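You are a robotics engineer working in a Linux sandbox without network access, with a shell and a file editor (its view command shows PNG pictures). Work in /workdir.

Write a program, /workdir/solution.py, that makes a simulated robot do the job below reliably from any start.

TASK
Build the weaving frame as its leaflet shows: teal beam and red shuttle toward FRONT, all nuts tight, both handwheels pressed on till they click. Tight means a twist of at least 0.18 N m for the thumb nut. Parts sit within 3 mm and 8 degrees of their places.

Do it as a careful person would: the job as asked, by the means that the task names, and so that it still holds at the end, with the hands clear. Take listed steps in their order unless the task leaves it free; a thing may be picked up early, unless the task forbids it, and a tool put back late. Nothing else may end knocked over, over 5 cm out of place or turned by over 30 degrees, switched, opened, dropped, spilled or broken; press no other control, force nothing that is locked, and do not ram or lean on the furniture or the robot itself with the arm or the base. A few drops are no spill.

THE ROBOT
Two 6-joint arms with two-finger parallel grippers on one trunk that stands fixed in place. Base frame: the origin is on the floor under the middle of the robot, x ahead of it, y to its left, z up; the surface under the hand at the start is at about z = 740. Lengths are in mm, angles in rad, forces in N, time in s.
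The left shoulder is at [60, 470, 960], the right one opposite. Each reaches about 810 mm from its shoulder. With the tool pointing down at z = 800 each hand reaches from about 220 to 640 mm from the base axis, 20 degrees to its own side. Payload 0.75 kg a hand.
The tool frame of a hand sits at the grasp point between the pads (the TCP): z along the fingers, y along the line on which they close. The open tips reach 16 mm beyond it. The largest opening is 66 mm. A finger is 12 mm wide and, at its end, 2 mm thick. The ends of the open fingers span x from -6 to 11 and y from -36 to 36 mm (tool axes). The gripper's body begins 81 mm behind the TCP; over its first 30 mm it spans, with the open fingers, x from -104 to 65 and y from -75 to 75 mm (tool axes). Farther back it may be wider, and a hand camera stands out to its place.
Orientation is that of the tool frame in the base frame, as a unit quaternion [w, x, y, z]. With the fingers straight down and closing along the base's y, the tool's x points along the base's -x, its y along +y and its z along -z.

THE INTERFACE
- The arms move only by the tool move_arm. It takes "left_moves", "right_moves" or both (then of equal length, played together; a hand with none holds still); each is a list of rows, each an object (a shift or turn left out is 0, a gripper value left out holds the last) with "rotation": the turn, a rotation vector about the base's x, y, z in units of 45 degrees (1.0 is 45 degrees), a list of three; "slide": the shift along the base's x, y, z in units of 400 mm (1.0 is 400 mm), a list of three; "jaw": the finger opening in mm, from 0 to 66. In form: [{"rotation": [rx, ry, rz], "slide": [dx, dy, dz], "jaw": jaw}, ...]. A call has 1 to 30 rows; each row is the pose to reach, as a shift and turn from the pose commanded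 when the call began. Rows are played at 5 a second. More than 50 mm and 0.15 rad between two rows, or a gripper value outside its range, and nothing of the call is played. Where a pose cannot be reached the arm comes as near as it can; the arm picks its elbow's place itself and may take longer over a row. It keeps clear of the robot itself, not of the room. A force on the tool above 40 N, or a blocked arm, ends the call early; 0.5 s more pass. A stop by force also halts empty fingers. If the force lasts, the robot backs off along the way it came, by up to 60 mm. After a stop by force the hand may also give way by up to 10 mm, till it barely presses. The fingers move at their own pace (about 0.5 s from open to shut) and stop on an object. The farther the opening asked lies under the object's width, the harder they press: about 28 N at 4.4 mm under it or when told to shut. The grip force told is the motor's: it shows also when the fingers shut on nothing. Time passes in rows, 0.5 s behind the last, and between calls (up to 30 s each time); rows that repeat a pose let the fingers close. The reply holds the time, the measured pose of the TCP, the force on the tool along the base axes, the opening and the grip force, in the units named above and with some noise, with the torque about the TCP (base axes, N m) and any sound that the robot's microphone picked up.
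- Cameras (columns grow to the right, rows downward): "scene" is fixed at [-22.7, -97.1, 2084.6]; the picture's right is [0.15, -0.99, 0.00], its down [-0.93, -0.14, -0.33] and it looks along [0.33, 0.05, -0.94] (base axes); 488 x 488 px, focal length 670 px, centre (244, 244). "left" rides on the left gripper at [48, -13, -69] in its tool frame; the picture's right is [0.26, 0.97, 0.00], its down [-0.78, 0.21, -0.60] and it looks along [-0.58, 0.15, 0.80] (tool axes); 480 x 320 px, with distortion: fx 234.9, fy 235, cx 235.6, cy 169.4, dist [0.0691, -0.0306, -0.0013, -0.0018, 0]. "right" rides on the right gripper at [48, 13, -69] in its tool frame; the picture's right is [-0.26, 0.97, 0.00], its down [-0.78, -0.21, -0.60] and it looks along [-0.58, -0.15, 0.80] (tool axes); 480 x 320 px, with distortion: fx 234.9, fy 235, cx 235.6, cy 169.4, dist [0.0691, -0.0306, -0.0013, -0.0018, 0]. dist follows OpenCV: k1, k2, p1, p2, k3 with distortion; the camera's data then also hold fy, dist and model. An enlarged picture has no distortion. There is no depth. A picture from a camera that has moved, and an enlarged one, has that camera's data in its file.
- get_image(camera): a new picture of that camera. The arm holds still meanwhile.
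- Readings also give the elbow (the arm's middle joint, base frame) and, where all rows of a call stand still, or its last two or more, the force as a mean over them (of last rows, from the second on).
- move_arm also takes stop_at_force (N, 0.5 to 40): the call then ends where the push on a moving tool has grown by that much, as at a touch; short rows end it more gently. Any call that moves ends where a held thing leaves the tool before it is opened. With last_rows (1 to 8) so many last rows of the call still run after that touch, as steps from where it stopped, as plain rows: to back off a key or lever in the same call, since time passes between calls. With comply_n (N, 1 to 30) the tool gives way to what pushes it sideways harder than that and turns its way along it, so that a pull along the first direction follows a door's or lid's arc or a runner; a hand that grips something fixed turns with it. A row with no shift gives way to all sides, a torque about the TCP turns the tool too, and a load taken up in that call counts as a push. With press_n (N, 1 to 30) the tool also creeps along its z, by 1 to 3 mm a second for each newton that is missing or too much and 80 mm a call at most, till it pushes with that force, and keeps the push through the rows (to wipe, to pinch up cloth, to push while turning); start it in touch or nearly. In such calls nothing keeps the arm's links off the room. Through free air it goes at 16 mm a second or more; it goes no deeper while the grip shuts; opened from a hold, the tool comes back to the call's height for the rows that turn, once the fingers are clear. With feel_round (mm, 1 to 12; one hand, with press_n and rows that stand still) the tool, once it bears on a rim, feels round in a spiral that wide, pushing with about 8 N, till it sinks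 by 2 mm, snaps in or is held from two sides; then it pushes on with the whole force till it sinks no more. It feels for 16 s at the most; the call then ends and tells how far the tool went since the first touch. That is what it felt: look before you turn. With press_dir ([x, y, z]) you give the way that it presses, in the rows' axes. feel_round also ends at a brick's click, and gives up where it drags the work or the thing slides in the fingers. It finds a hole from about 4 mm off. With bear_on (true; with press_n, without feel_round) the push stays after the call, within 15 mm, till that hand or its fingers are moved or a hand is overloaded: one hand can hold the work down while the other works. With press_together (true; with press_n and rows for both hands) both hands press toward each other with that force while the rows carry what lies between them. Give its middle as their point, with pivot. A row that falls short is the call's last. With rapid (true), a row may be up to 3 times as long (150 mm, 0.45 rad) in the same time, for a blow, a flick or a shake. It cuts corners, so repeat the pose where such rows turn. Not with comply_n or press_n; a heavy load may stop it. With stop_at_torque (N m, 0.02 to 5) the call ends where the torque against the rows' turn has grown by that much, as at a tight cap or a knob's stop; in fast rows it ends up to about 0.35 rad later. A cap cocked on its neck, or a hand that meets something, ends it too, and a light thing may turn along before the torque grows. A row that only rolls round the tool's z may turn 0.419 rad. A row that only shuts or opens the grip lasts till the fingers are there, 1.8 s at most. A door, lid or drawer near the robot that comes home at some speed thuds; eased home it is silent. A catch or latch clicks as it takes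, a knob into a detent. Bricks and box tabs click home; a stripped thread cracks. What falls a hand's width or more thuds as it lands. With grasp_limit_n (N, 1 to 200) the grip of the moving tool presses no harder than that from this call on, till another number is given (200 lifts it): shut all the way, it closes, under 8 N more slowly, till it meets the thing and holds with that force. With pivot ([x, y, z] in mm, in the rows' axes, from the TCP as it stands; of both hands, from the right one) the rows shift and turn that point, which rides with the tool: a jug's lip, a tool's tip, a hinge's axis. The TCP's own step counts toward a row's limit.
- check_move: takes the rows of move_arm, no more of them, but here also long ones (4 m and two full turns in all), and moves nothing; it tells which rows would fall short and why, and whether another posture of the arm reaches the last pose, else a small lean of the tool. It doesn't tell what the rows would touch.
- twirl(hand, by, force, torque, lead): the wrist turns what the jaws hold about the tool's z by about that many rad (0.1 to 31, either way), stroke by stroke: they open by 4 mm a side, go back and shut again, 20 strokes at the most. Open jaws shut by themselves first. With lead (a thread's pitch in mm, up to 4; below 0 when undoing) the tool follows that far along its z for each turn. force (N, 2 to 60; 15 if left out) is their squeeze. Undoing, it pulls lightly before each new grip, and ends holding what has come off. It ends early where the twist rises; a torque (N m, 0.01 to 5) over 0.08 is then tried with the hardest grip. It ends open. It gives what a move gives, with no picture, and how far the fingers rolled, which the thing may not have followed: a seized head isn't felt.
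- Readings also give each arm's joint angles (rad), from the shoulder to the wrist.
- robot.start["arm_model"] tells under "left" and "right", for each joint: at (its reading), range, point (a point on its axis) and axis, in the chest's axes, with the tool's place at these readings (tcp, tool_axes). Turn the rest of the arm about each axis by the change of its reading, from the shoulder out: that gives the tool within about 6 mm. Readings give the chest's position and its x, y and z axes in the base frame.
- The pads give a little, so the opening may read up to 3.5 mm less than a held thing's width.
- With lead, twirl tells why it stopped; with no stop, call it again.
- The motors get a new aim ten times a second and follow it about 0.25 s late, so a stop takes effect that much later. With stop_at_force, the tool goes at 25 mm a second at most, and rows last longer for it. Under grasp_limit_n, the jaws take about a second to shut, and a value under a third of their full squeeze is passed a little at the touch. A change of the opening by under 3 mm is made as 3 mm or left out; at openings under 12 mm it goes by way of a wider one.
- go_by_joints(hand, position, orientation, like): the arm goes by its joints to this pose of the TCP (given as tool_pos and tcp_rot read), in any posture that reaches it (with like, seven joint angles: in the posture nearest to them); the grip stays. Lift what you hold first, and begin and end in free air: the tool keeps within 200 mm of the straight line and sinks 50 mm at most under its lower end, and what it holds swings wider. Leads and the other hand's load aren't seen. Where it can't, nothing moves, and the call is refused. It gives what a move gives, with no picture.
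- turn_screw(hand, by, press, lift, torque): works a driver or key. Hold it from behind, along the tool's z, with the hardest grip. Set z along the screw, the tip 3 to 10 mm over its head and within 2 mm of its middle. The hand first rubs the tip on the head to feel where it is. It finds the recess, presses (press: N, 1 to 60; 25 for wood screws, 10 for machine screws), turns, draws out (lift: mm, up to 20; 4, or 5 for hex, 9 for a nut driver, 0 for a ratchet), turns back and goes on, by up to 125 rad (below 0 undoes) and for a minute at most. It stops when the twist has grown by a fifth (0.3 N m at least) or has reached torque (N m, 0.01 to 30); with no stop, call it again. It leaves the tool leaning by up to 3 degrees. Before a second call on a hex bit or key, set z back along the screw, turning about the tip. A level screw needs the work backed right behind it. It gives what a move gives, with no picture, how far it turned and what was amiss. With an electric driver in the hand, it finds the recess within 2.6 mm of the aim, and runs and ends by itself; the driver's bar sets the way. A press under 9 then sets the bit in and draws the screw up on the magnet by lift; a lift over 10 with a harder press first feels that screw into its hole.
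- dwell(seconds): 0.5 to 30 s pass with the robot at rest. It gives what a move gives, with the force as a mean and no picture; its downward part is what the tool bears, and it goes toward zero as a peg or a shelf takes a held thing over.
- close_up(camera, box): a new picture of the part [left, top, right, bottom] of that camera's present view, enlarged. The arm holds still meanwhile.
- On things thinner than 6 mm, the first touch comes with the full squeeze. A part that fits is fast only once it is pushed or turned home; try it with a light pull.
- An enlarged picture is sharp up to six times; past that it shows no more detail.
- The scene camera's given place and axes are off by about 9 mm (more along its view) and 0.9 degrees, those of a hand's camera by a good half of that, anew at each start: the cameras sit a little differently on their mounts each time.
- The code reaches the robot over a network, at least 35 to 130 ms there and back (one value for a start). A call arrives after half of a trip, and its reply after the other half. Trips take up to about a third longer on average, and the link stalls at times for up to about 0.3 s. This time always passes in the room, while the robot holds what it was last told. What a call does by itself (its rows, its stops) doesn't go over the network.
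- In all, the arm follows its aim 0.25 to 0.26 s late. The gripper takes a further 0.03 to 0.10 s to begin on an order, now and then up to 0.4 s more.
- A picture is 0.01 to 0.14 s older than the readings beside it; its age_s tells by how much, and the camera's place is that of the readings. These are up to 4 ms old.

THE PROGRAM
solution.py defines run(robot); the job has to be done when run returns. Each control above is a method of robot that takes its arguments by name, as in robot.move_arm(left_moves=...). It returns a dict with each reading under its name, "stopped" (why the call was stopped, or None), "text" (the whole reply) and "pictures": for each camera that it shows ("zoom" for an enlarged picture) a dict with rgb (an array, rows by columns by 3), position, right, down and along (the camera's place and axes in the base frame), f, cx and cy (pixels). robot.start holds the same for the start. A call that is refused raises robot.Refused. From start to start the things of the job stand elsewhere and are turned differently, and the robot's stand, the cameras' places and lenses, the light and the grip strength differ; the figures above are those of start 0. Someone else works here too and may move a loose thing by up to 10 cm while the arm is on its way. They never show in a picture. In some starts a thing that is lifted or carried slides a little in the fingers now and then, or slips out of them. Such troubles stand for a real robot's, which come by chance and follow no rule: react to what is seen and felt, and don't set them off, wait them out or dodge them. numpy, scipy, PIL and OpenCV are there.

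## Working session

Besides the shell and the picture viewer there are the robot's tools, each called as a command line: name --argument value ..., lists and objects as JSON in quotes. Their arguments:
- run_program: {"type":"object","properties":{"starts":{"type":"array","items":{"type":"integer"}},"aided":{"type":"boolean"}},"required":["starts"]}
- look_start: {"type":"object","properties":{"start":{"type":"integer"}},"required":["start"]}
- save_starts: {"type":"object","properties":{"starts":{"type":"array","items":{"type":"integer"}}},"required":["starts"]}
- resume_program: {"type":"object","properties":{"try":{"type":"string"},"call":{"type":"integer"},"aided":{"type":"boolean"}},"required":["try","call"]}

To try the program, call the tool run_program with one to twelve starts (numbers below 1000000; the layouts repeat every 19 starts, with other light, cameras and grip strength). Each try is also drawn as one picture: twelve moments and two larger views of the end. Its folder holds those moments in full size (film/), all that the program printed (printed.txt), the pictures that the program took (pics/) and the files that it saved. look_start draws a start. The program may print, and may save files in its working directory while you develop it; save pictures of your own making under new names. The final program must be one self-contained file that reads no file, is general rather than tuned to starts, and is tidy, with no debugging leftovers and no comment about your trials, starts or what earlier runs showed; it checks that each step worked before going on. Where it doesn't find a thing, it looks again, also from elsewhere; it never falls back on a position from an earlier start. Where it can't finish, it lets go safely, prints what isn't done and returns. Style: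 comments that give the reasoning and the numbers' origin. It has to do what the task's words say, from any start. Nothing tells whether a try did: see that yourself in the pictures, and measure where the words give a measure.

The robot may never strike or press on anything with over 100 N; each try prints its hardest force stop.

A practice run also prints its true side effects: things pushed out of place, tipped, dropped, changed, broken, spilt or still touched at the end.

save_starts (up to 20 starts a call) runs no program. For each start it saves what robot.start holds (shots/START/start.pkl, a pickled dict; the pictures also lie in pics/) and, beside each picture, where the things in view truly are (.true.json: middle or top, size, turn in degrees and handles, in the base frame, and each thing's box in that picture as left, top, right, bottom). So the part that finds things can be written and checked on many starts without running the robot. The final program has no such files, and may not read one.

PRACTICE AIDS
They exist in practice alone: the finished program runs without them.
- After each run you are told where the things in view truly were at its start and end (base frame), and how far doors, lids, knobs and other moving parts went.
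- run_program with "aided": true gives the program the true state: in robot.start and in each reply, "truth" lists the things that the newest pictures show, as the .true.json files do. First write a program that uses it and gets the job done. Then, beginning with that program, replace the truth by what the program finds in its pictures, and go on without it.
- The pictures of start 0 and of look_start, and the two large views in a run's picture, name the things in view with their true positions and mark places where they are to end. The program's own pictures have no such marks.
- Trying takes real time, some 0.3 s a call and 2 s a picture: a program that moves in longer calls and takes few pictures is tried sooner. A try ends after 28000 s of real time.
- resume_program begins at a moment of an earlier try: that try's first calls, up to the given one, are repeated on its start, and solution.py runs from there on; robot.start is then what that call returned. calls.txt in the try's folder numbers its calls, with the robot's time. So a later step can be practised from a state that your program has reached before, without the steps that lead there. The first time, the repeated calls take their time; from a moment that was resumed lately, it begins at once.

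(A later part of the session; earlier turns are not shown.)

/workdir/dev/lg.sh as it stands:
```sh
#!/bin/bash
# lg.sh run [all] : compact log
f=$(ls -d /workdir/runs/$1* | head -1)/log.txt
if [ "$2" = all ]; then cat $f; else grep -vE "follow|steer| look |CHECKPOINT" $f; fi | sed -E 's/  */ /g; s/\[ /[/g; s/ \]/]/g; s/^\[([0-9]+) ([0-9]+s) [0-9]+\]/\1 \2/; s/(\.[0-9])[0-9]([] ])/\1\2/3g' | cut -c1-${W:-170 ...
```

run_program --starts '[124,125,126,127,128,129,130,131,132,133,134,135]'

```text
start 124: the program ran to its end; ended at 2293 s after 1492 calls; force stops 0; side effects: none; picture: runs/068_start124/film.png
truly, at the start (base frame, mm): frame base middle [465.0, -80.0, 790.0], turned -90.0 degrees; frame side middle [454.0, 68.0, 771.0], turned 97.0 degrees; frame side middle [470.0, 137.0, 771.0], turned -89.0 degrees; teal cloth beam middle [457.0, -332.0, 771.0], turned 0.0 degrees; cream warp beam middle [523.0, -332.0, 771.0], turned 0.0 degrees; bearing cap middle [487.0, 315.0, 749.0], turned -94.0 degrees; bearing cap middle [340.0, 273.0, 756.0], turned -81.0 degrees; bearing cap middle [528.0, 212.0, 759.0], turned 138.0 degrees; bearing cap middle [601.0, 196.0, 755.0], turned 106.0 degrees; heddle middle [578.0, -325.0, 796.0], turned -90.0 degrees; shed stick middle [402.0, -325.0, 773.0], turned -90.0 degrees; red stick shuttle middle [355.0, -325.0, 773.0], turned -90.0 degrees; handwheel middle [296.0, -230.0, 772.0], turned -161.0 degrees; handwheel middle [296.0, -300.0, 772.0], turned -161.0 degrees; thumb nut middle [309.0, 171.0, 757.0], turned -61.0 degrees; thumb nut middle [305.0, 128.0, 757.0], turned -90.0 degrees
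truly, at the end (base frame, mm): frame base middle [401.0, -29.0, 790.0], turned 66.0 degrees; frame side middle [373.0, -93.0, 787.0], turned -114.0 degrees; frame side middle [429.0, 36.0, 787.0], turned -114.0 degrees; teal cloth beam middle [464.0, -50.0, 796.0], turned 157.0 degrees; cream warp beam middle [344.0, 4.0, 796.0], turned 158.0 degrees; bearing cap middle [502.0, 4.0, 813.0], turned -115.0 degrees; bearing cap middle [356.0, 69.0, 813.0], turned 69.0 degrees; bearing cap middle [300.0, -60.0, 813.0], turned 65.0 degrees; bearing cap middle [446.0, -126.0, 813.0], turned -114.0 degrees; heddle middle [401.0, -29.0, 816.0], turned -114.0 degrees; shed stick middle [374.0, -16.0, 806.0], turned 66.0 degrees; red stick shuttle middle [428.0, -41.0, 806.0], turned -114.0 degrees; handwheel middle [377.0, 81.0, 796.0], turned -24.0 degrees; handwheel middle [497.0, 26.0, 796.0], turned 156.0 degrees; thumb nut middle [343.0, 74.0, 830.0], turned 160.0 degrees; thumb nut middle [286.0, -54.0, 830.0], turned -177.0 degrees
Trouble: no free way for the right arm.
Trouble: the nut is not where it was.
Trouble: the wheel does not click on its stub.
The weaving frame is built.

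start 125: the program ran to its end; ended at 3365 s after 1769 calls; force stops 0; side effects: none; picture: runs/068_start125/film.png
truly, at the start (base frame, mm): frame base middle [515.0, -30.0, 790.0], turned -90.0 degrees; frame side middle [520.0, 125.0, 771.0], turned -91.0 degrees; frame side middle [520.0, 187.0, 771.0], turned -89.0 degrees; teal cloth beam middle [507.0, -282.0, 771.0], turned 0.0 degrees; cream warp beam middle [573.0, -282.0, 771.0], turned 0.0 degrees; bearing cap middle [352.0, 298.0, 756.0], turned -8.0 degrees; bearing cap middle [574.0, 360.0, 747.0], turned 66.0 degrees; bearing cap middle [437.0, 269.0, 760.0], turned -178.0 degrees; bearing cap middle [637.0, 263.0, 759.0], turned -175.0 degrees; heddle middle [628.0, -275.0, 796.0], turned -90.0 degrees; shed stick middle [452.0, -275.0, 773.0], turned -90.0 degrees; red stick shuttle middle [405.0, -275.0, 773.0], turned -90.0 degrees; handwheel middle [346.0, -180.0, 772.0], turned -161.0 degrees; handwheel middle [346.0, -250.0, 772.0], turned -161.0 degrees; thumb nut middle [355.0, 240.0, 757.0], turned -90.0 degrees; thumb nut middle [355.0, 178.0, 757.0], turned -90.0 degrees
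truly, at the end (base frame, mm): frame base middle [415.0, -19.0, 790.0], turned -177.0 degrees; frame side middle [485.0, -16.0, 787.0], turned -177.0 degrees; frame side middle [346.0, -22.0, 787.0], turned -177.0 degrees; teal cloth beam middle [405.0, 47.0, 796.0], turned -85.0 degrees; cream warp beam middle [412.0, -85.0, 796.0], turned -80.0 degrees; bearing cap middle [482.0, 64.0, 813.0], turned 6.0 degrees; bearing cap middle [350.0, -102.0, 813.0], turned -178.0 degrees; bearing cap middle [342.0, 58.0, 813.0], turned 4.0 degrees; bearing cap middle [489.0, -96.0, 813.0], turned -177.0 degrees; heddle middle [628.0, -275.0, 796.0], turned -90.0 degrees; shed stick middle [452.0, -275.0, 773.0], turned -90.0 degrees; red stick shuttle middle [405.0, -275.0, 773.0], turned -90.0 degrees; handwheel middle [346.0, -180.0, 772.0], turned -161.0 degrees; handwheel middle [346.0, -250.0, 772.0], turned -161.0 degrees; thumb nut middle [480.0, 79.0, 830.0], turned 178.0 degrees; thumb nut middle [340.0, 73.0, 830.0], turned 118.0 degrees
Trouble: a nut is not on its stud.
Trouble: the fingers shut to 0.0 mm on the nut.
Trouble: the nut is not where it was set down.
Trouble: not to be found: nut.
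Trouble: not to be found: nut.
Trouble: not to be found: nut.
Trouble: not to be found: nut.
Trouble: not to be found: nut.
Trouble: not to be found: nut.
Trouble: not to be found: nut.
Trouble: not to be found: nut.
Trouble: not to be found: nut.
Trouble: not to be found: nut.
Trouble: not to be found: nut.
Not done: nut, wheel, wheel, heddle, shuttle, shed stick.

start 126: the program ran to its end; ended at 1837 s after 1268 calls; force stops 0; side effects: none; picture: runs/068_start126/film.png
truly, at the start (base frame, mm): frame base middle [465.0, 20.0, 790.0], turned -90.0 degrees; frame side middle [470.0, 175.0, 771.0], turned -91.0 degrees; frame side middle [470.0, 237.0, 771.0], turned -89.0 degrees; teal cloth beam middle [457.0, -232.0, 771.0], turned 0.0 degrees; cream warp beam middle [523.0, -232.0, 771.0], turned 0.0 degrees; bearing cap middle [362.0, 351.0, 759.0], turned 171.0 degrees; bearing cap middle [495.0, 406.0, 750.0], turned -82.0 degrees; bearing cap middle [473.0, 320.0, 756.0], turned -104.0 degrees; bearing cap middle [581.0, 352.0, 760.0], turned 156.0 degrees; heddle middle [578.0, -225.0, 796.0], turned -90.0 degrees; shed stick middle [402.0, -225.0, 773.0], turned -90.0 degrees; red stick shuttle middle [355.0, -225.0, 773.0], turned -90.0 degrees; handwheel middle [296.0, -130.0, 772.0], turned -161.0 degrees; handwheel middle [296.0, -200.0, 772.0], turned -161.0 degrees; thumb nut middle [306.0, 309.0, 757.0], turned -116.0 degrees; thumb nut middle [305.0, 228.0, 757.0], turned -90.0 degrees
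truly, at the end (base frame, mm): frame base middle [406.0, 45.0, 790.0], turned -106.0 degrees; frame side middle [426.0, 112.0, 787.0], turned 74.0 degrees; frame side middle [388.0, -22.0, 787.0], turned -106.0 degrees; teal cloth beam middle [341.0, 57.0, 796.0], turned -15.0 degrees; cream warp beam middle [468.0, 21.0, 796.0], turned -16.0 degrees; bearing cap middle [502.0, 90.0, 813.0], turned -104.0 degrees; bearing cap middle [465.0, -43.0, 813.0], turned -106.0 degrees; bearing cap middle [311.0, 0.0, 813.0], turned 74.0 degrees; bearing cap middle [349.0, 133.0, 813.0], turned 73.0 degrees; heddle middle [407.0, 45.0, 816.0], turned -106.0 degrees; shed stick middle [435.0, 36.0, 806.0], turned -106.0 degrees; red stick shuttle middle [378.0, 53.0, 806.0], turned 74.0 degrees; handwheel middle [445.0, -60.0, 796.0], turned -16.0 degrees; handwheel middle [318.0, -24.0, 796.0], turned 164.0 degrees; thumb nut middle [334.0, 138.0, 830.0], turned 41.0 degrees; thumb nut middle [296.0, 3.0, 830.0], turned 102.0 degrees
The weaving frame is built.

start 127: the program ran to its end; ended at 3463 s after 1322 calls; force stops 0; side effects: none; picture: runs/068_start127/film.png
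truly, at the start (base frame, mm): frame base middle [515.0, -130.0, 790.0], turned -90.0 degrees; frame side middle [498.0, 12.0, 771.0], turned -96.0 degrees; frame side middle [520.0, 87.0, 771.0], turned -89.0 degrees; teal cloth beam middle [507.0, -382.0, 771.0], turned 0.0 degrees; cream warp beam middle [573.0, -382.0, 771.0], turned 0.0 degrees; bearing cap middle [452.0, 247.0, 747.0], turned 81.0 degrees; bearing cap middle [466.0, 163.0, 759.0], turned 109.0 degrees; bearing cap middle [385.0, 186.0, 756.0], turned -120.0 degrees; bearing cap middle [639.0, 186.0, 758.0], turned -64.0 degrees; heddle middle [628.0, -375.0, 796.0], turned -90.0 degrees; shed stick middle [452.0, -375.0, 773.0], turned -90.0 degrees; red stick shuttle middle [405.0, -375.0, 773.0], turned -90.0 degrees; handwheel middle [346.0, -280.0, 772.0], turned -161.0 degrees; handwheel middle [346.0, -350.0, 772.0], turned -161.0 degrees; thumb nut middle [355.0, 140.0, 757.0], turned -90.0 degrees; thumb nut middle [355.0, 78.0, 757.0], turned -90.0 degrees
truly, at the end (base frame, mm): frame base middle [400.0, -23.0, 790.0], turned -175.0 degrees; frame side middle [469.0, -18.0, 787.0], turned -175.0 degrees; frame side middle [329.0, -28.0, 787.0], turned -175.0 degrees; teal cloth beam middle [388.0, 42.0, 796.0], turned -86.0 degrees; cream warp beam middle [399.0, -89.0, 796.0], turned 94.0 degrees; bearing cap middle [477.0, -97.0, 813.0], turned -177.0 degrees; bearing cap middle [462.0, 62.0, 813.0], turned 4.0 degrees; bearing cap middle [336.0, -108.0, 813.0], turned -175.0 degrees; bearing cap middle [401.0, -38.0, 775.0], turned 49.0 degrees; heddle middle [627.0, -375.0, 796.0], turned -90.0 degrees; shed stick middle [451.0, -375.0, 773.0], turned -90.0 degrees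; red stick shuttle middle [404.0, -375.0, 773.0], turned -90.0 degrees; handwheel middle [346.0, -280.0, 773.0], turned 127.0 degrees; handwheel middle [346.0, -350.0, 773.0], turned 123.0 degrees; thumb nut middle [355.0, 140.0, 757.0], turned -90.0 degrees; thumb nut middle [547.0, -412.0, 757.0], turned 108.0 degrees
Trouble: the cap is not where it was.
Trouble: not to be found: cap.
Trouble: the cap is not where it was.
Trouble: no free way for the right arm.
Trouble: no free way for the right arm.
Trouble: not to be found: cap.
Trouble: no free way for the right arm.
Trouble: no free way for the right arm.
Trouble: no free way for the right arm.
Trouble: not to be found: cap.
Trouble: not to be found: cap.
Trouble: no free way for the right arm.
Trouble: no free way for the right arm.
Not done: cap, nut, nut, nut, nut, wheel, wheel, heddle, shuttle, shed stick.

start 128: the program ran to its end; ended at 3351 s after 1740 calls; force stops 0; side effects: none; picture: runs/068_start128/film.png
truly, at the start (base frame, mm): frame base middle [465.0, 20.0, 790.0], turned -90.0 degrees; frame side middle [470.0, 175.0, 771.0], turned -91.0 degrees; frame side middle [470.0, 237.0, 771.0], turned -89.0 degrees; teal cloth beam middle [457.0, -232.0, 771.0], turned 0.0 degrees; cream warp beam middle [523.0, -232.0, 771.0], turned 0.0 degrees; bearing cap middle [417.0, 401.0, 747.0], turned 90.0 degrees; bearing cap middle [543.0, 399.0, 747.0], turned -109.0 degrees; bearing cap middle [345.0, 380.0, 752.0], turned -159.0 degrees; bearing cap middle [610.0, 310.0, 751.0], turned 170.0 degrees; heddle middle [578.0, -225.0, 796.0], turned -90.0 degrees; shed stick middle [402.0, -225.0, 773.0], turned -90.0 degrees; red stick shuttle middle [355.0, -225.0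, 773.0], turned -90.0 degrees; handwheel middle [296.0, -130.0, 772.0], turned -161.0 degrees; handwheel middle [296.0, -200.0, 772.0], turned -161.0 degrees; thumb nut middle [305.0, 290.0, 757.0], turned -90.0 degrees; thumb nut middle [305.0, 228.0, 757.0], turned -90.0 degrees
truly, at the end (base frame, mm): frame base middle [398.0, 0.0, 790.0], turned -118.0 degrees; frame side middle [431.0, 61.0, 787.0], turned 62.0 degrees; frame side middle [366.0, -61.0, 787.0], turned -118.0 degrees; teal cloth beam middle [337.0, 25.0, 796.0], turned -30.0 degrees; cream warp beam middle [454.0, -37.0, 796.0], turned -36.0 degrees; bearing cap middle [502.0, 23.0, 813.0], turned -117.0 degrees; bearing cap middle [436.0, -98.0, 813.0], turned -118.0 degrees; bearing cap middle [360.0, 98.0, 813.0], turned 61.0 degrees; bearing cap middle [295.0, -25.0, 813.0], turned 62.0 degrees; heddle middle [578.0, -225.0, 796.0], turned -90.0 degrees; shed stick middle [402.0, -225.0, 773.0], turned -90.0 degrees; red stick shuttle middle [355.0, -225.0, 773.0], turned -90.0 degrees; handwheel middle [296.0, -130.0, 773.0], turned 179.0 degrees; handwheel middle [296.0, -200.0, 773.0], turned 179.0 degrees; thumb nut middle [515.0, 17.0, 830.0], turned 84.0 degrees; thumb nut middle [347.0, 106.0, 830.0], turned 147.0 degrees
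Trouble: the nut is not where it was.
Trouble: the nut is not where it was.
Trouble: not to be found: nut.
Trouble: not to be found: nut.
Trouble: not to be found: nut.
Trouble: not to be found: nut.
Trouble: not to be found: nut.
Trouble: not to be found: nut.
Trouble: not to be found: nut.
Trouble: not to be found: nut.
Trouble: not to be found: nut.
Trouble: not to be found: nut.
Trouble: not to be found: nut.
Not done: nut, wheel, wheel, heddle, shuttle, shed stick.

start 129: the program ran to its end; ended at 1883 s after 1252 calls; force stops 0; side effects: none; picture: runs/068_start129/film.png
truly, at the start (base frame, mm): frame base middle [515.0, 70.0, 790.0], turned -90.0 degrees; frame side middle [520.0, 225.0, 771.0], turned -91.0 degrees; frame side middle [520.0, 287.0, 771.0], turned -89.0 degrees; teal cloth beam middle [507.0, -182.0, 771.0], turned 0.0 degrees; cream warp beam middle [573.0, -182.0, 771.0], turned 0.0 degrees; bearing cap middle [347.0, 399.0, 756.0], turned 120.0 degrees; bearing cap middle [498.0, 439.0, 751.0], turned -103.0 degrees; bearing cap middle [608.0, 454.0, 747.0], turned -87.0 degrees; bearing cap middle [611.0, 377.0, 760.0], turned 0.0 degrees; heddle middle [628.0, -175.0, 796.0], turned -90.0 degrees; shed stick middle [452.0, -175.0, 773.0], turned -90.0 degrees; red stick shuttle middle [405.0, -175.0, 773.0], turned -90.0 degrees; handwheel middle [346.0, -80.0, 772.0], turned -161.0 degrees; handwheel middle [346.0, -150.0, 772.0], turned -161.0 degrees; thumb nut middle [355.0, 340.0, 757.0], turned -90.0 degrees; thumb nut middle [355.0, 278.0, 757.0], turned -90.0 degrees
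truly, at the end (base frame, mm): frame base middle [455.0, 43.0, 790.0], turned -116.0 degrees; frame side middle [485.0, 106.0, 787.0], turned 64.0 degrees; frame side middle [425.0, -20.0, 787.0], turned 64.0 degrees; teal cloth beam middle [392.0, 66.0, 796.0], turned -26.0 degrees; cream warp beam middle [511.0, 9.0, 796.0], turned 154.0 degrees; bearing cap middle [496.0, -55.0, 813.0], turned -116.0 degrees; bearing cap middle [413.0, 140.0, 813.0], turned 64.0 degrees; bearing cap middle [557.0, 71.0, 813.0], turned -116.0 degrees; bearing cap middle [353.0, 15.0, 813.0], turned 65.0 degrees; heddle middle [455.0, 43.0, 816.0], turned -116.0 degrees; shed stick middle [482.0, 30.0, 806.0], turned 64.0 degrees; red stick shuttle middle [427.0, 56.0, 806.0], turned -116.0 degrees; handwheel middle [356.0, -9.0, 796.0], turned -26.0 degrees; handwheel middle [475.0, -66.0, 796.0], turned -26.0 degrees; thumb nut middle [571.0, 64.0, 830.0], turned 62.0 degrees; thumb nut middle [400.0, 147.0, 830.0], turned 26.0 degrees
Trouble: a nut is not on its stud.
The weaving frame is built.

start 130: the program ran to its end; ended at 1827 s after 1174 calls; force stops 0; side effects: none; picture: runs/068_start130/film.png
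truly, at the start (base frame, mm): frame base middle [465.0, 20.0, 790.0], turned -90.0 degrees; frame side middle [470.0, 175.0, 771.0], turned -91.0 degrees; frame side middle [470.0, 237.0, 771.0], turned -89.0 degrees; teal cloth beam middle [457.0, -232.0, 771.0], turned 0.0 degrees; cream warp beam middle [523.0, -232.0, 771.0], turned 0.0 degrees; bearing cap middle [556.0, 391.0, 747.0], turned -89.0 degrees; bearing cap middle [399.0, 408.0, 750.0], turned 82.0 degrees; bearing cap middle [523.0, 313.0, 759.0], turned 97.0 degrees; bearing cap middle [607.0, 316.0, 754.0], turned -106.0 degrees; heddle middle [578.0, -225.0, 796.0], turned -90.0 degrees; shed stick middle [402.0, -225.0, 773.0], turned -90.0 degrees; red stick shuttle middle [355.0, -225.0, 773.0], turned -90.0 degrees; handwheel middle [296.0, -130.0, 772.0], turned -161.0 degrees; handwheel middle [296.0, -200.0, 772.0], turned -161.0 degrees; thumb nut middle [305.0, 290.0, 757.0], turned -90.0 degrees; thumb nut middle [305.0, 228.0, 757.0], turned -90.0 degrees
truly, at the end (base frame, mm): frame base middle [379.0, 36.0, 790.0], turned -94.0 degrees; frame side middle [383.0, 106.0, 787.0], turned -94.0 degrees; frame side middle [375.0, -33.0, 787.0], turned -93.0 degrees; teal cloth beam middle [312.0, 33.0, 796.0], turned -2.0 degrees; cream warp beam middle [444.0, 26.0, 796.0], turned -3.0 degrees; bearing cap middle [295.0, -28.0, 813.0], turned 87.0 degrees; bearing cap middle [454.0, -38.0, 813.0], turned -93.0 degrees; bearing cap middle [303.0, 110.0, 813.0], turned 84.0 degrees; bearing cap middle [462.0, 101.0, 813.0], turned -93.0 degrees; heddle middle [379.0, 36.0, 816.0], turned -93.0 degrees; shed stick middle [408.0, 34.0, 806.0], turned 87.0 degrees; red stick shuttle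 middle [348.0, 38.0, 806.0], turned 87.0 degrees; handwheel middle [440.0, -57.0, 796.0], turned -3.0 degrees; handwheel middle [307.0, -50.0, 796.0], turned -3.0 degrees; thumb nut middle [280.0, -27.0, 830.0], turned 78.0 degrees; thumb nut middle [469.0, -39.0, 830.0], turned -127.0 degrees
The weaving frame is built.

start 131: the program ran to its end; ended at 1673 s after 1090 calls; force stops 0; side effects: none; picture: runs/068_start131/film.png
truly, at the start (base frame, mm): frame base middle [415.0, -80.0, 790.0], turned -90.0 degrees; frame side middle [420.0, 75.0, 771.0], turned -91.0 degrees; frame side middle [420.0, 137.0, 771.0], turned -89.0 degrees; teal cloth beam middle [407.0, -332.0, 771.0], turned 0.0 degrees; cream warp beam middle [473.0, -332.0, 771.0], turned 0.0 degrees; bearing cap middle [435.0, 208.0, 760.0], turned -144.0 degrees; bearing cap middle [351.0, 309.0, 750.0], turned 99.0 degrees; bearing cap middle [454.0, 290.0, 751.0], turned 155.0 degrees; bearing cap middle [573.0, 267.0, 749.0], turned 17.0 degrees; heddle middle [528.0, -325.0, 796.0], turned -90.0 degrees; shed stick middle [352.0, -325.0, 773.0], turned -90.0 degrees; red stick shuttle middle [305.0, -325.0, 773.0], turned -90.0 degrees; handwheel middle [246.0, -230.0, 772.0], turned -161.0 degrees; handwheel middle [246.0, -300.0, 772.0], turned -161.0 degrees; thumb nut middle [255.0, 190.0, 757.0], turned -90.0 degrees; thumb nut middle [255.0, 128.0, 757.0], turned -90.0 degrees
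truly, at the end (base frame, mm): frame base middle [341.0, -44.0, 790.0], turned -78.0 degrees; frame side middle [326.0, 25.0, 787.0], turned -78.0 degrees; frame side middle [355.0, -112.0, 787.0], turned -78.0 degrees; teal cloth beam middle [277.0, -63.0, 796.0], turned 13.0 degrees; cream warp beam middle [407.0, -36.0, 796.0], turned 14.0 degrees; bearing cap middle [248.0, 8.0, 813.0], turned 101.0 degrees; bearing cap middle [277.0, -129.0, 813.0], turned 102.0 degrees; bearing cap middle [405.0, 41.0, 813.0], turned -77.0 degrees; bearing cap middle [433.0, -95.0, 813.0], turned -78.0 degrees; heddle middle [341.0, -42.0, 816.0], turned -78.0 degrees; shed stick middle [370.0, -36.0, 806.0], turned -78.0 degrees; red stick shuttle middle [312.0, -50.0, 806.0], turned -78.0 degrees; handwheel middle [424.0, -118.0, 796.0], turned 12.0 degrees; handwheel middle [295.0, -145.0, 796.0], turned -168.0 degrees; thumb nut middle [419.0, 45.0, 830.0], turned 3.0 degrees; thumb nut middle [233.0, 5.0, 830.0], turned -92.0 degrees
The weaving frame is built.

start 132: the program ran to its end; ended at 1900 s after 1284 calls; force stops 0; side effects: none; picture: runs/068_start132/film.png
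truly, at the start (base frame, mm): frame base middle [415.0, -130.0, 790.0], turned -90.0 degrees; frame side middle [420.0, 25.0, 771.0], turned -91.0 degrees; frame side middle [420.0, 87.0, 771.0], turned -89.0 degrees; teal cloth beam middle [407.0, -382.0, 771.0], turned 0.0 degrees; cream warp beam middle [473.0, -382.0, 771.0], turned 0.0 degrees; bearing cap middle [343.0, 173.0, 760.0], turned -175.0 degrees; bearing cap middle [266.0, 244.0, 751.0], turned -142.0 degrees; bearing cap middle [385.0, 226.0, 754.0], turned 171.0 degrees; bearing cap middle [511.0, 177.0, 760.0], turned 0.0 degrees; heddle middle [528.0, -375.0, 796.0], turned -90.0 degrees; shed stick middle [352.0, -375.0, 773.0], turned -90.0 degrees; red stick shuttle middle [305.0, -375.0, 773.0], turned -90.0 degrees; handwheel middle [246.0, -280.0, 772.0], turned -161.0 degrees; handwheel middle [246.0, -350.0, 772.0], turned -161.0 degrees; thumb nut middle [271.0, 121.0, 757.0], turned -159.0 degrees; thumb nut middle [255.0, 78.0, 757.0], turned -90.0 degrees
truly, at the end (base frame, mm): frame base middle [346.0, -116.0, 790.0], turned -120.0 degrees; frame side middle [311.0, -177.0, 787.0], turned -120.0 degrees; frame side middle [381.0, -56.0, 787.0], turned -120.0 degrees; teal cloth beam middle [285.0, -89.0, 796.0], turned -28.0 degrees; cream warp beam middle [401.0, -154.0, 796.0], turned -29.0 degrees; bearing cap middle [311.0, -16.0, 813.0], turned 59.0 degrees; bearing cap middle [242.0, -137.0, 813.0], turned 60.0 degrees; bearing cap middle [380.0, -216.0, 813.0], turned -120.0 degrees; bearing cap middle [450.0, -95.0, 813.0], turned -120.0 degrees; heddle middle [346.0, -116.0, 816.0], turned -120.0 degrees; shed stick middle [372.0, -131.0, 806.0], turned -120.0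 degrees; red stick shuttle middle [320.0, -101.0, 806.0], turned -120.0 degrees; handwheel middle [359.0, -227.0, 796.0], turned 150.0 degrees; handwheel middle [244.0, -162.0, 796.0], turned 150.0 degrees; thumb nut middle [229.0, -129.0, 830.0], turned 7.0 degrees; thumb nut middle [394.0, -224.0, 830.0], turned 87.0 degrees
Trouble: the side has slipped from the fingers.
Trouble: the side has slipped from the fingers.
Trouble: the shuttle has slipped from the fingers.
Trouble: the shuttle has slipped from the fingers.
Trouble: the fingers shut to 0.0 mm on the shuttle.
Trouble: the shuttle has slipped from the fingers.
The weaving frame is built.

start 133: the program ran to its end; ended at 1891 s after 1260 calls; force stops 0; side effects: none; picture: runs/068_start133/film.png
truly, at the start (base frame, mm): frame base middle [515.0, -30.0, 790.0], turned -90.0 degrees; frame side middle [520.0, 125.0, 771.0], turned -91.0 degrees; frame side middle [520.0, 187.0, 771.0], turned -89.0 degrees; teal cloth beam middle [507.0, -282.0, 771.0], turned 0.0 degrees; cream warp beam middle [573.0, -282.0, 771.0], turned 0.0 degrees; bearing cap middle [462.0, 250.0, 760.0], turned 6.0 degrees; bearing cap middle [563.0, 339.0, 754.0], turned 9.0 degrees; bearing cap middle [549.0, 87.0, 756.0], turned -85.0 degrees; bearing cap middle [611.0, 277.0, 760.0], turned 0.0 degrees; heddle middle [628.0, -275.0, 796.0], turned -90.0 degrees; shed stick middle [452.0, -275.0, 773.0], turned -90.0 degrees; red stick shuttle middle [405.0, -275.0, 773.0], turned -90.0 degrees; handwheel middle [346.0, -180.0, 772.0], turned -161.0 degrees; handwheel middle [346.0, -250.0, 772.0], turned -161.0 degrees; thumb nut middle [355.0, 240.0, 757.0], turned -90.0 degrees; thumb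 nut middle [355.0, 178.0, 757.0], turned -90.0 degrees
truly, at the end (base frame, mm): frame base middle [395.0, 17.0, 790.0], turned -178.0 degrees; frame side middle [465.0, 19.0, 787.0], turned -178.0 degrees; frame side middle [325.0, 14.0, 787.0], turned -178.0 degrees; teal cloth beam middle [387.0, 82.0, 796.0], turned 92.0 degrees; cream warp beam middle [392.0, -50.0, 796.0], turned -87.0 degrees; bearing cap middle [323.0, 94.0, 813.0], turned 4.0 degrees; bearing cap middle [468.0, -60.0, 813.0], turned -178.0 degrees; bearing cap middle [328.0, -66.0, 813.0], turned -177.0 degrees; bearing cap middle [462.0, 99.0, 813.0], turned 2.0 degrees; heddle middle [396.0, 17.0, 816.0], turned -178.0 degrees; shed stick middle [397.0, -14.0, 806.0], turned -178.0 degrees; red stick shuttle middle [394.0, 46.0, 806.0], turned 2.0 degrees; handwheel middle [308.0, -53.0, 796.0], turned -88.0 degrees; handwheel middle [304.0, 79.0, 796.0], turned -88.0 degrees; thumb nut middle [461.0, 115.0, 830.0], turned 113.0 degrees; thumb nut middle [321.0, 109.0, 830.0], turned 116.0 degrees
The weaving frame is built.

start 134: the program ran to its end; ended at 2048 s after 1353 calls; force stops 0; side effects: none; picture: runs/068_start134/film.png
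truly, at the start (base frame, mm): frame base middle [534.0, -102.0, 790.0], turned 5.0 degrees; frame side middle [520.0, 75.0, 771.0], turned -91.0 degrees; frame side middle [520.0, 137.0, 771.0], turned -89.0 degrees; teal cloth beam middle [507.0, -332.0, 771.0], turned 0.0 degrees; cream warp beam middle [573.0, -332.0, 771.0], turned 0.0 degrees; bearing cap middle [380.0, 290.0, 754.0], turned 29.0 degrees; bearing cap middle [510.0, 196.0, 760.0], turned -24.0 degrees; bearing cap middle [585.0, 289.0, 751.0], turned 166.0 degrees; bearing cap middle [648.0, 196.0, 755.0], turned 75.0 degrees; heddle middle [628.0, -325.0, 796.0], turned -90.0 degrees; shed stick middle [452.0, -325.0, 773.0], turned -90.0 degrees; red stick shuttle middle [405.0, -325.0, 773.0], turned -90.0 degrees; handwheel middle [346.0, -230.0, 772.0], turned -161.0 degrees; handwheel middle [346.0, -300.0, 772.0], turned -161.0 degrees; thumb nut middle [355.0, 190.0, 757.0], turned -90.0 degrees; thumb nut middle [355.0, 128.0, 757.0], turned -90.0 degrees
truly, at the end (base frame, mm): frame base middle [433.0, 29.0, 790.0], turned -101.0 degrees; frame side middle [447.0, 98.0, 787.0], turned 79.0 degrees; frame side middle [419.0, -39.0, 787.0], turned 79.0 degrees; teal cloth beam middle [367.0, 37.0, 796.0], turned -10.0 degrees; cream warp beam middle [496.0, 11.0, 796.0], turned -10.0 degrees; bearing cap middle [368.0, 114.0, 813.0], turned 80.0 degrees; bearing cap middle [525.0, 82.0, 813.0], turned -101.0 degrees; bearing cap middle [497.0, -54.0, 813.0], turned -104.0 degrees; bearing cap middle [340.0, -23.0, 813.0], turned 81.0 degrees; heddle middle [432.0, 30.0, 816.0], turned -102.0 degrees; shed stick middle [462.0, 25.0, 806.0], turned 78.0 degrees; red stick shuttle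 middle [404.0, 36.0, 806.0], turned 78.0 degrees; handwheel middle [351.0, -45.0, 796.0], turned -11.0 degrees; handwheel middle [480.0, -71.0, 796.0], turned -11.0 degrees; thumb nut middle [512.0, -58.0, 830.0], turned 104.0 degrees; thumb nut middle [539.0, 79.0, 830.0], turned 36.0 degrees
Trouble: no free way for the left arm.
Trouble: no free way for the left arm.
Trouble: a nut is not on its stud.
The weaving frame is built.

start 135: the program ran to its end; ended at 1809 s after 1193 calls; force stops 0; side effects: none; picture: runs/068_start135/film.png
truly, at the start (base frame, mm): frame base middle [465.0, -30.0, 790.0], turned -90.0 degrees; frame side middle [470.0, 125.0, 771.0], turned -91.0 degrees; frame side middle [470.0, 187.0, 771.0], turned -89.0 degrees; teal cloth beam middle [457.0, -282.0, 771.0], turned 0.0 degrees; cream warp beam middle [523.0, -282.0, 771.0], turned 0.0 degrees; bearing cap middle [361.0, 225.0, 756.0], turned -96.0 degrees; bearing cap middle [460.0, 250.0, 760.0], turned -23.0 degrees; bearing cap middle [321.0, 301.0, 756.0], turned 165.0 degrees; bearing cap middle [566.0, 316.0, 759.0], turned 114.0 degrees; heddle middle [578.0, -275.0, 796.0], turned -90.0 degrees; shed stick middle [402.0, -275.0, 773.0], turned -90.0 degrees; red stick shuttle middle [355.0, -275.0, 773.0], turned -90.0 degrees; handwheel middle [296.0, -180.0, 772.0], turned -161.0 degrees; handwheel middle [296.0, -250.0, 772.0], turned -161.0 degrees; thumb nut middle [305.0, 240.0, 757.0], turned -90.0 degrees; thumb nut middle [305.0, 178.0, 757.0], turned -90.0 degrees
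truly, at the end (base frame, mm): frame base middle [359.0, -7.0, 790.0], turned -174.0 degrees; frame side middle [428.0, 1.0, 787.0], turned -174.0 degrees; frame side middle [289.0, -15.0, 787.0], turned -174.0 degrees; teal cloth beam middle [345.0, 58.0, 796.0], turned -82.0 degrees; cream warp beam middle [360.0, -73.0, 796.0], turned -83.0 degrees; bearing cap middle [299.0, -94.0, 813.0], turned -174.0 degrees; bearing cap middle [419.0, 80.0, 813.0], turned 5.0 degrees; bearing cap middle [438.0, -79.0, 813.0], turned -173.0 degrees; bearing cap middle [281.0, 64.0, 813.0], turned 6.0 degrees; heddle middle [358.0, -7.0, 816.0], turned -174.0 degrees; shed stick middle [362.0, -37.0, 806.0], turned 6.0 degrees; red stick shuttle middle [355.0, 22.0, 806.0], turned 6.0 degrees; handwheel middle [277.0, -82.0, 796.0], turned -84.0 degrees; handwheel middle [262.0, 49.0, 796.0], turned -84.0 degrees; thumb nut middle [418.0, 95.0, 830.0], turned 87.0 degrees; thumb nut middle [279.0, 80.0, 830.0], turned -157.0 degrees
Trouble: the cap is not where it was.
The weaving frame is built.
```

```bash
cd /workdir/dev; echo 125; W=150 ./lg.sh 068_start125 | grep -v "lagging" | awk '/TROUBLE a nut is not on/{f=1} f' | head -60 | cut -c1-150; W=150 ./lg.sh 068_start125 | grep -B14 "TROUBLE a nut is not on"
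```

```text
125
659 964s TROUBLE a nut is not on its stud 
665 971s frame 0.88 [16.99 17.2 -1.5 6.6 5.2 82.7]
665 971s measure base 11 tries 0 0.85 [0.55 -0.2 -0.0 0.3 0.1 0.5]
667 976s measure nut 1 tries 0 0.79 [-0.54 -0.7 -0.0 5.1 -7.3 0.0]
670 988s measure base 11 tries 0 0.82 [-0.86 -0.2 0.0 0.0 0.3 -3.3]
675 992s reached [0.08 -1.37 1.7]
677 996s measure base 11 tries 0 0.74 [0.26 -0.3 -0.0 0.2 0.1 0.1]
677 996s measure nut 1 tries 0 0.79 [0.42 0.6 0.6 -0.2 0.4 -0.]
681 1006s stroke 0.99 2.69 0 0.0 [1.6 -1.6 -0.4] 24.6
684 1011s measure base 11 tries 0 0.82 [-0. -0.13 -0.0 0.1 0.1 -1.9]
684 1011s measure nut 1 tries 0 0.81 [-0. 0.12 -0.0 -0.1 0.0 0.]
690 1018s >> 'stopped in row 9 (left hand): the torque grew by the amount asked; the commanded pose is now the measured one' stopped in row 9 (left ha
690 1018s stroke 0.04 -1.61 1 -0.2 [2.2 -0.7 1.4] 24.6
692 1019s measure base 11 tries 0 0.84 [-0.91 0.5 -0.0 0.3 0.2 -5.0]
692 1019s measure nut 1 tries 0 0.8 [0.17 -0.16 -0.1 0.4 0.1 -0.]
694 1022s MOVE nut right 2.3 to [95. -70.] lean [0. 0. -1.]
697 1028s measure nut 1 tries 0 0.77 [-0.07 -0.0 -0.0 2.2 -4.1 -0.1]
697 1028s odd 0.0
702 1033s reached [0.34 -0.42 -0.2]
703 1034s gripped 25.0 25.5
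705 1035s measure nut 1 tries 0 0.83 [-0.63 0.4 -0.5 -1.9 0.5 -0.]
709 1049s measure base 11 tries 0 0.63 [1.91 -0.0 0.0 -0.3 0.2 4.9]
709 1049s measure nut 1 tries 0 0.81 [0.29 -0.0 0.4 1.2 1.5 -0.]
709 1049s peck 0 height 26.73 False [2.09 1.9 -26.7 3.2 1.5 -0.]
720 1058s lowered 6.51 of 6.5 owed 1.84 [0.5 0.0 -6.5 15.2 -2.6 -0.6] [-2.3 -3.2 0.7]
721 1058s measure base 11 tries 0 0.63 [0.34 -0.1 0.0 -0.3 0.0 -3.0]
721 1058s measure nut 1 tries 0 0.77 [0.18 -0.3 0.2 1.8 0.6 -0.0]
721 1058s peck 1 height 6.79 False [0.3 0.78 -6.7 13.6 -1.1 -0.0]
726 1071s measure base 12 tries 0 0.67 [-0.11 0.0 0.1 -0.3 0.0 1.8]
726 1071s measure nut 1 tries 0 0.77 [-0.27 -1.1 0.2 0.8 0.0 0.]
732 1084s stroke 4.76 2.69 0 0.1 [-1.5 -3.7 -3.4] 24.6
735 1088s measure base 12 tries 0 0.72 [-1.48 -4.1 0.0 -0.1 -0.1 6.2]
735 1088s measure nut 1 tries 0 0.8 [0.05 0.02 0.1 0.1 -0.0 0.]
741 1100s stroke 4.02 2.69 0 0.0 [0.2 -1.0 3.1] 24.6
744 1104s measure base 12 tries 0 0.7 [-0.41 -0.54 0.0 -0.2 -0.0 1.6]
744 1104s measure nut 1 tries 1 0.75 [0.06 0.0 0.1 -0. -0.1 0.]
750 1118s stroke 3.26 2.7 0 0.08 [0.2 2.5 5.7] 25.0
753 1122s measure base 12 tries 0 0.68 [-0.06 -0.2 0.0 -0.3 -0.0 0.5]
753 1122s measure nut 1 tries 0 0.79 [-0.04 0.0 -0.0 -0.1 -0.4 0.]
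758 1133s stroke 2.33 2.69 0 0.1 [-0.0 1. 0.] 25.2
761 1138s measure base 12 tries 0 0.71 [-0.74 -1.7 0.0 -0.3 -0.1 1.2]
761 1138s measure nut 1 tries 0 0.78 [-0.18 0.0 -0.2 0.1 -0.0 0.]
768 1151s stroke 1.26 2.69 0 0.0 [-1.2 -0.3 -0.0] 24.6
771 1155s measure base 12 tries 0 0.68 [-0.16 -0.1 0.0 -0.3 -0.0 2.1]
771 1155s measure nut 1 tries 0 0.78 [0. 0.04 -0.0 0.1 0.1 -0.]
775 1166s stroke 0.39 2.68 0 0.1 [0.1 0.6 -0.3] 24.6
778 1170s measure base 12 tries 0 0.73 [-0.4 -1.49 -0.0 -0.1 -0.0 0.2]
778 1170s measure nut 1 tries 0 0.79 [-0.06 0.0 -0.2 0.1 -0.2 0.]
782 1175s >> 'stopped in row 5 (right hand): the torque grew by the amount asked; the commanded pose is now the measured one' stopped in row 5 (right 
782 1175s stroke -0.24 -2.22 1 -0.2 [-2. 0.2 -0.6] 24.8
784 1176s measure base 12 tries 0 0.78 [0.02 -0.2 -0.0 -0.2 0.0 0.5]
784 1176s measure nut 1 tries 1 0.75 [0.22 0.0 0.2 0.3 0.4 -0.]
786 1178s PLAN [(-69, 12, -85)] [] 15.58
790 1194s measure base 12 tries 0 0.64 [-0.22 0.1 -0.0 0.0 -0.0 -4.8]
790 1194s odd 0.0
794 1198s reached [0.72 -0.36 -0.9]
795 1199s drag 0 [1.37 -9.84 -11.5] [-2.6 -0.4 1.9] -0.1 19.3 -0.12
796 1200s drag 0 [1.55 -9.67 -6.3] [8.9 10.3 0.7] 0.3 19.3 -0.15
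797 1201s drag 0 [2.96 -5.78 -1.7] [8.8 12.2 0.7] -0.0 19.3 -0.23
798 1202s drag 1 [4.98 -13.3 -19.76] [7.9 13.5 -0.0] -0.2 19.3 0.06
622 896s measure base 11 tries 0 0.64 [0.62 0.0 -0.0 0.2 0.3 0.6]
622 896s measure nut 1 tries 0 0.81 [0.24 -0.1 0.3 0.0 0.1 0.]
627 908s stroke 3.72 2.7 0 0.02 [-3.0 1.6 0.2] 24.8
630 913s measure base 11 tries 0 0.64 [-0.04 0.0 -0.0 0.1 0.2 -0.6]
630 913s measure nut 1 tries 0 0.78 [0.14 -0.0 0.1 -0.1 0.1 0.]
638 926s stroke 2.99 2.7 0 0.1 [-4.62 3.5 0.7] 24.8
641 931s measure base 11 tries 0 0.66 [-0.17 0.2 0.0 0.2 0.0 3.]
641 931s measure nut 1 tries 0 0.77 [0.13 -0.0 0.1 -0.1 0.1 0.]
646 942s stroke 2.28 2.69 0 0.0 [0.7 -0.8 0.8] 24.8
649 947s measure base 11 tries 0 0.65 [0.05 -0.0 -0.0 0.2 0.1 -0.1]
649 947s measure nut 1 tries 0 0.8 [-0.01 0.05 -0.0 -0.1 -0.0 0.]
656 960s stroke 1.33 2.69 0 0.1 [-3.1 2.9 -0.3] 24.8
659 964s measure base 11 tries 0 -0.1 [-0.78 -0.2 0.02 0.0 -0.0 3.9]
659 964s measure nut 1 tries 4 0.05 [-0.36 -0.0 0.2 -0.0 -0.1 -0.]
659 964s TROUBLE a nut is not on its stud 
```

```bash
cd /workdir/dev; echo 128; W=150 ./lg.sh 068_start128 | grep -E "MOVE nut|TROUBLE|found nut|PLAN|odd [1-9]|measured" | head -32; echo 127;  W=150 ./lg.sh 068_start127 | grep -E "MOVE|TROUBLE|found cap|PLAN|odd [1-9]|measured" | head -60
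```

```text
128
45 57s found nut 0.89 [-134. 94.3 8.7] [-0. 0. 1.] 1
45 57s found nut 0.85 [-124.9 146.1 8.3] [-0. 0.01 1.] -2
45 57s found nut 0.84 [-124.9 270.1 8.4] [-0.01 -0. 1.] 179
45 57s found nut 0.82 [-125. 208.1 8.6] [-0. -0. 1.] -1
343 437s PLAN [(-36, 103, 10), (-54, 131, -3)] ['nut', 'nut', 'nut'] 21.37
343 437s MOVE nut left 2.19 to [-99.13 335.1 0.0] lean [0.2 0. -0.9]
359 462s PLAN [(-20, 92, 3), (-50, 142, -2)] ['nut', 'nut'] 23.97
359 462s MOVE nut left 2.48 to [34.41 251.4 0.0] lean [0.2 0. -0.9]
376 487s PLAN [(-36, 58, -18), (-30, 130, -50)] ['nut'] 26.51
376 487s MOVE nut left 2.51 to [86.99 248.5 0.0] lean [0.2 0. -0.9]
393 513s PLAN [(-36, 58, -18), (-30, 130, -50)] [] 29.02
427 561s measured [5.23 -4.63 -29.0]
468 624s MOVE nut left 2.3 to [-95. -70.] lean [0. 0. -1.]
557 784s >> 'stopped in row 14 (left hand): the torque grew by the amount asked; the commanded pose is now the measured one' stopped in row 14 (left h
561 788s MOVE nut left 2.29 to [-95. 70.] lean [0. 0. -1.]
654 945s >> 'stopped in row 5 (left hand): the torque grew by the amount asked; the commanded pose is now the measured one' stopped in row 5 (left han
658 948s MOVE nut left 2.86 to [95. 70.] lean [0. 0. -1.]
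756 1112s >> 'stopped in row 3 (left hand): the torque grew by the amount asked; the commanded pose is now the measured one' stopped in row 3 (left ha
760 1116s PLAN [(-30, -20, -27)] [] 18.56
784 1156s measured [-1.23 0.2 -11.22]
784 1156s MOVE nut left 4.66 to [-39.64 -16.2 16.0] lean [0.2 0. -0.9]
801 1181s MOVE nut right 2.93 to [95. -70.] lean [0. 0. -1.]
804 1189s TROUBLE the nut is not where it was 
811 1201s MOVE nut right 3.51 to [95. -70.] lean [0. 0. -1.]
814 1209s TROUBLE the nut is not where it was 
870 1340s TROUBLE not to be found: nut 
920 1450s TROUBLE not to be found: nut 
971 1560s TROUBLE not to be found: nut 
1070 1789s TROUBLE not to be found: nut 
1163 2004s TROUBLE not to be found: nut 
1260 2232s TROUBLE not to be found: nut 
1355 2454s TROUBLE not to be found: nut 
127
45 58s found cap 1.0 [158.8 316. 7.9] [0.39 -0.15 0.9] -152
45 58s found cap 0.97 [-95.1 316.8 7.2] [0.13 -0.0 0.9] 150
45 58s found cap 0.86 [-14. 293.5 9.9] [-0. 0.1 1.] 19
45 58s found cap 0.71 [-28.8 376.2 -1.5] [-0.13 0.0 0.9] -10
68 146s found cap 1.13 [-95.3 316.6 7.3] [0.14 -0.0 0.9] 150
68 146s found cap 1.08 [-14.2 293.6 10.1] [0. 0.08 1.] 19
68 146s found cap 1.01 [158.5 315.8 8.1] [0.39 -0.1 0.9] -152
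68 146s found cap 0.82 [-28.3 376.9 -1.8] [-0.15 0.0 0.9] -9
68 146s MOVE side right 2.89 to [0. 70.] lean [0.5 0. -0.87]
102 193s PLAN [(11, -31, -15)] [] 26.23
133 234s measured [3.76 -4.97 12.3]
133 234s MOVE side left 6.78 to [-24.16 -8.5 16.2] lean [0.7 0. -0.7]
158 269s MOVE side right 2.21 to [0. -70.] lean [0.26 0. -0.9]
187 308s MOVE teal beam right 2.21 to [-66. 0.] lean [0. 0.26 -0.9]
221 346s MOVE cream beam right 2.22 to [66. 0.] lean [0. 0.26 -0.9]
255 376s MOVE cap left 3.17 to [-95. 70.] lean [0.5 0. -0.87]
296 420s PLAN [(7, 70, -40), (-68, 115, -81)] ['nut', 'nut', 'nut'] 28.54
296 420s MOVE nut right 2.21 to [-142.11 -283.1 0.0] lean [0.2 0. -0.9]
316 458s PLAN [(7, 70, -40), (-68, 115, -81)] ['nut', 'nut'] 30.99
316 458s MOVE nut right 2.21 to [-146.62 -329.3 0.0] lean [0.2 0. -0.9]
340 498s PLAN [(7, 70, -40), (-68, 115, -81)] ['nut'] 33.32
340 498s MOVE nut right 2.33 to [67.91 -281.6 0.0] lean [0.2 0. -0.9]
360 537s MOVE cap right 8.66 to [95. -70.] lean [0. -0.72 -0.6]
476 701s PLAN [(2, 65, -33), (-52, 88, -73), (-76, 119, -90)] [] 31.59
505 742s measured [0.05 -4.42 -21.1]
505 742s MOVE cap left 9.71 to [95. 70.] lean [-0.72 0. -0.6]
552 799s PLAN [(-52, 85, -73), (-69, 105, -85)] [] 30.64
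583 839s measured [-4.74 -0.13 39.8]
583 839s PLAN [(-74, 105, -88)] [] 32.92
605 868s measured [-6.39 1.82 47.9]
605 868s MOVE cap left 19.03 to [-91.88 86.0 26.0] lean [0. 0.8 -0.5]
624 900s MOVE cap right 12.75 to [-119.32 -71.9 10.] lean [0.2 0.9 0.]
628 914s TROUBLE the cap is not where it was 
640 938s found cap 0.6 [-84.3 -388.5 6.] [0.25 -0.33 0.9] -140
678 1170s TROUBLE not to be found: cap 
686 1190s found cap 0.63 [2.3 -418.4 1.6] [0. 0.87 -0.4] -167
722 1376s found cap 0.52 [-4.6 -425.4 -7.6] [0.01 -0.0 1.] -180
722 1376s MOVE cap right 10.74 to [-98.79 -88.2 6.] lean [0.6 0.4 -0.6]
724 1394s TROUBLE the cap is not where it was 
734 1411s TROUBLE no free way for the right arm 
746 1454s found cap 0.59 [-7.3 -420.8 -0.6] [-0.37 0.4 0.8] 6
749 1469s TROUBLE no free way for the right arm 
804 1581s found cap 0.62 [107.2 -424.5 -9.7] [0. -0.36 0.9] -180
842 1872s found cap 0.53 [-128.5 -423.6 -9.3] [0.02 -0.3 0.9] -2
849 1919s TROUBLE not to be found: cap 
902 2035s TROUBLE no free way for the right arm 
957 2158s TROUBLE no free way for the right arm 
1016 2328s found cap 0.58 [-30.1 -417.5 3.8] [-0. 0.89 -0.4] -177
1016 2328s TROUBLE no free way for the right arm 
1068 2436s found cap 0.64 [104.4 -423. -4.] [0.01 0.2 0.9] 180
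1111 2742s TROUBLE not to be found: cap 
1168 2870s found cap 0.61 [20.7 -422.2 -5.8] [-0. 0.88 -0.4] 13
1173 2884s found cap 0.51 [-95.6 -424. -6.4] [-0. -0.08 1.] 0
1208 3178s TROUBLE not to be found: cap 
1263 3302s TROUBLE no free way for the right arm 
1319 3442s TROUBLE no free way for the right arm 
```

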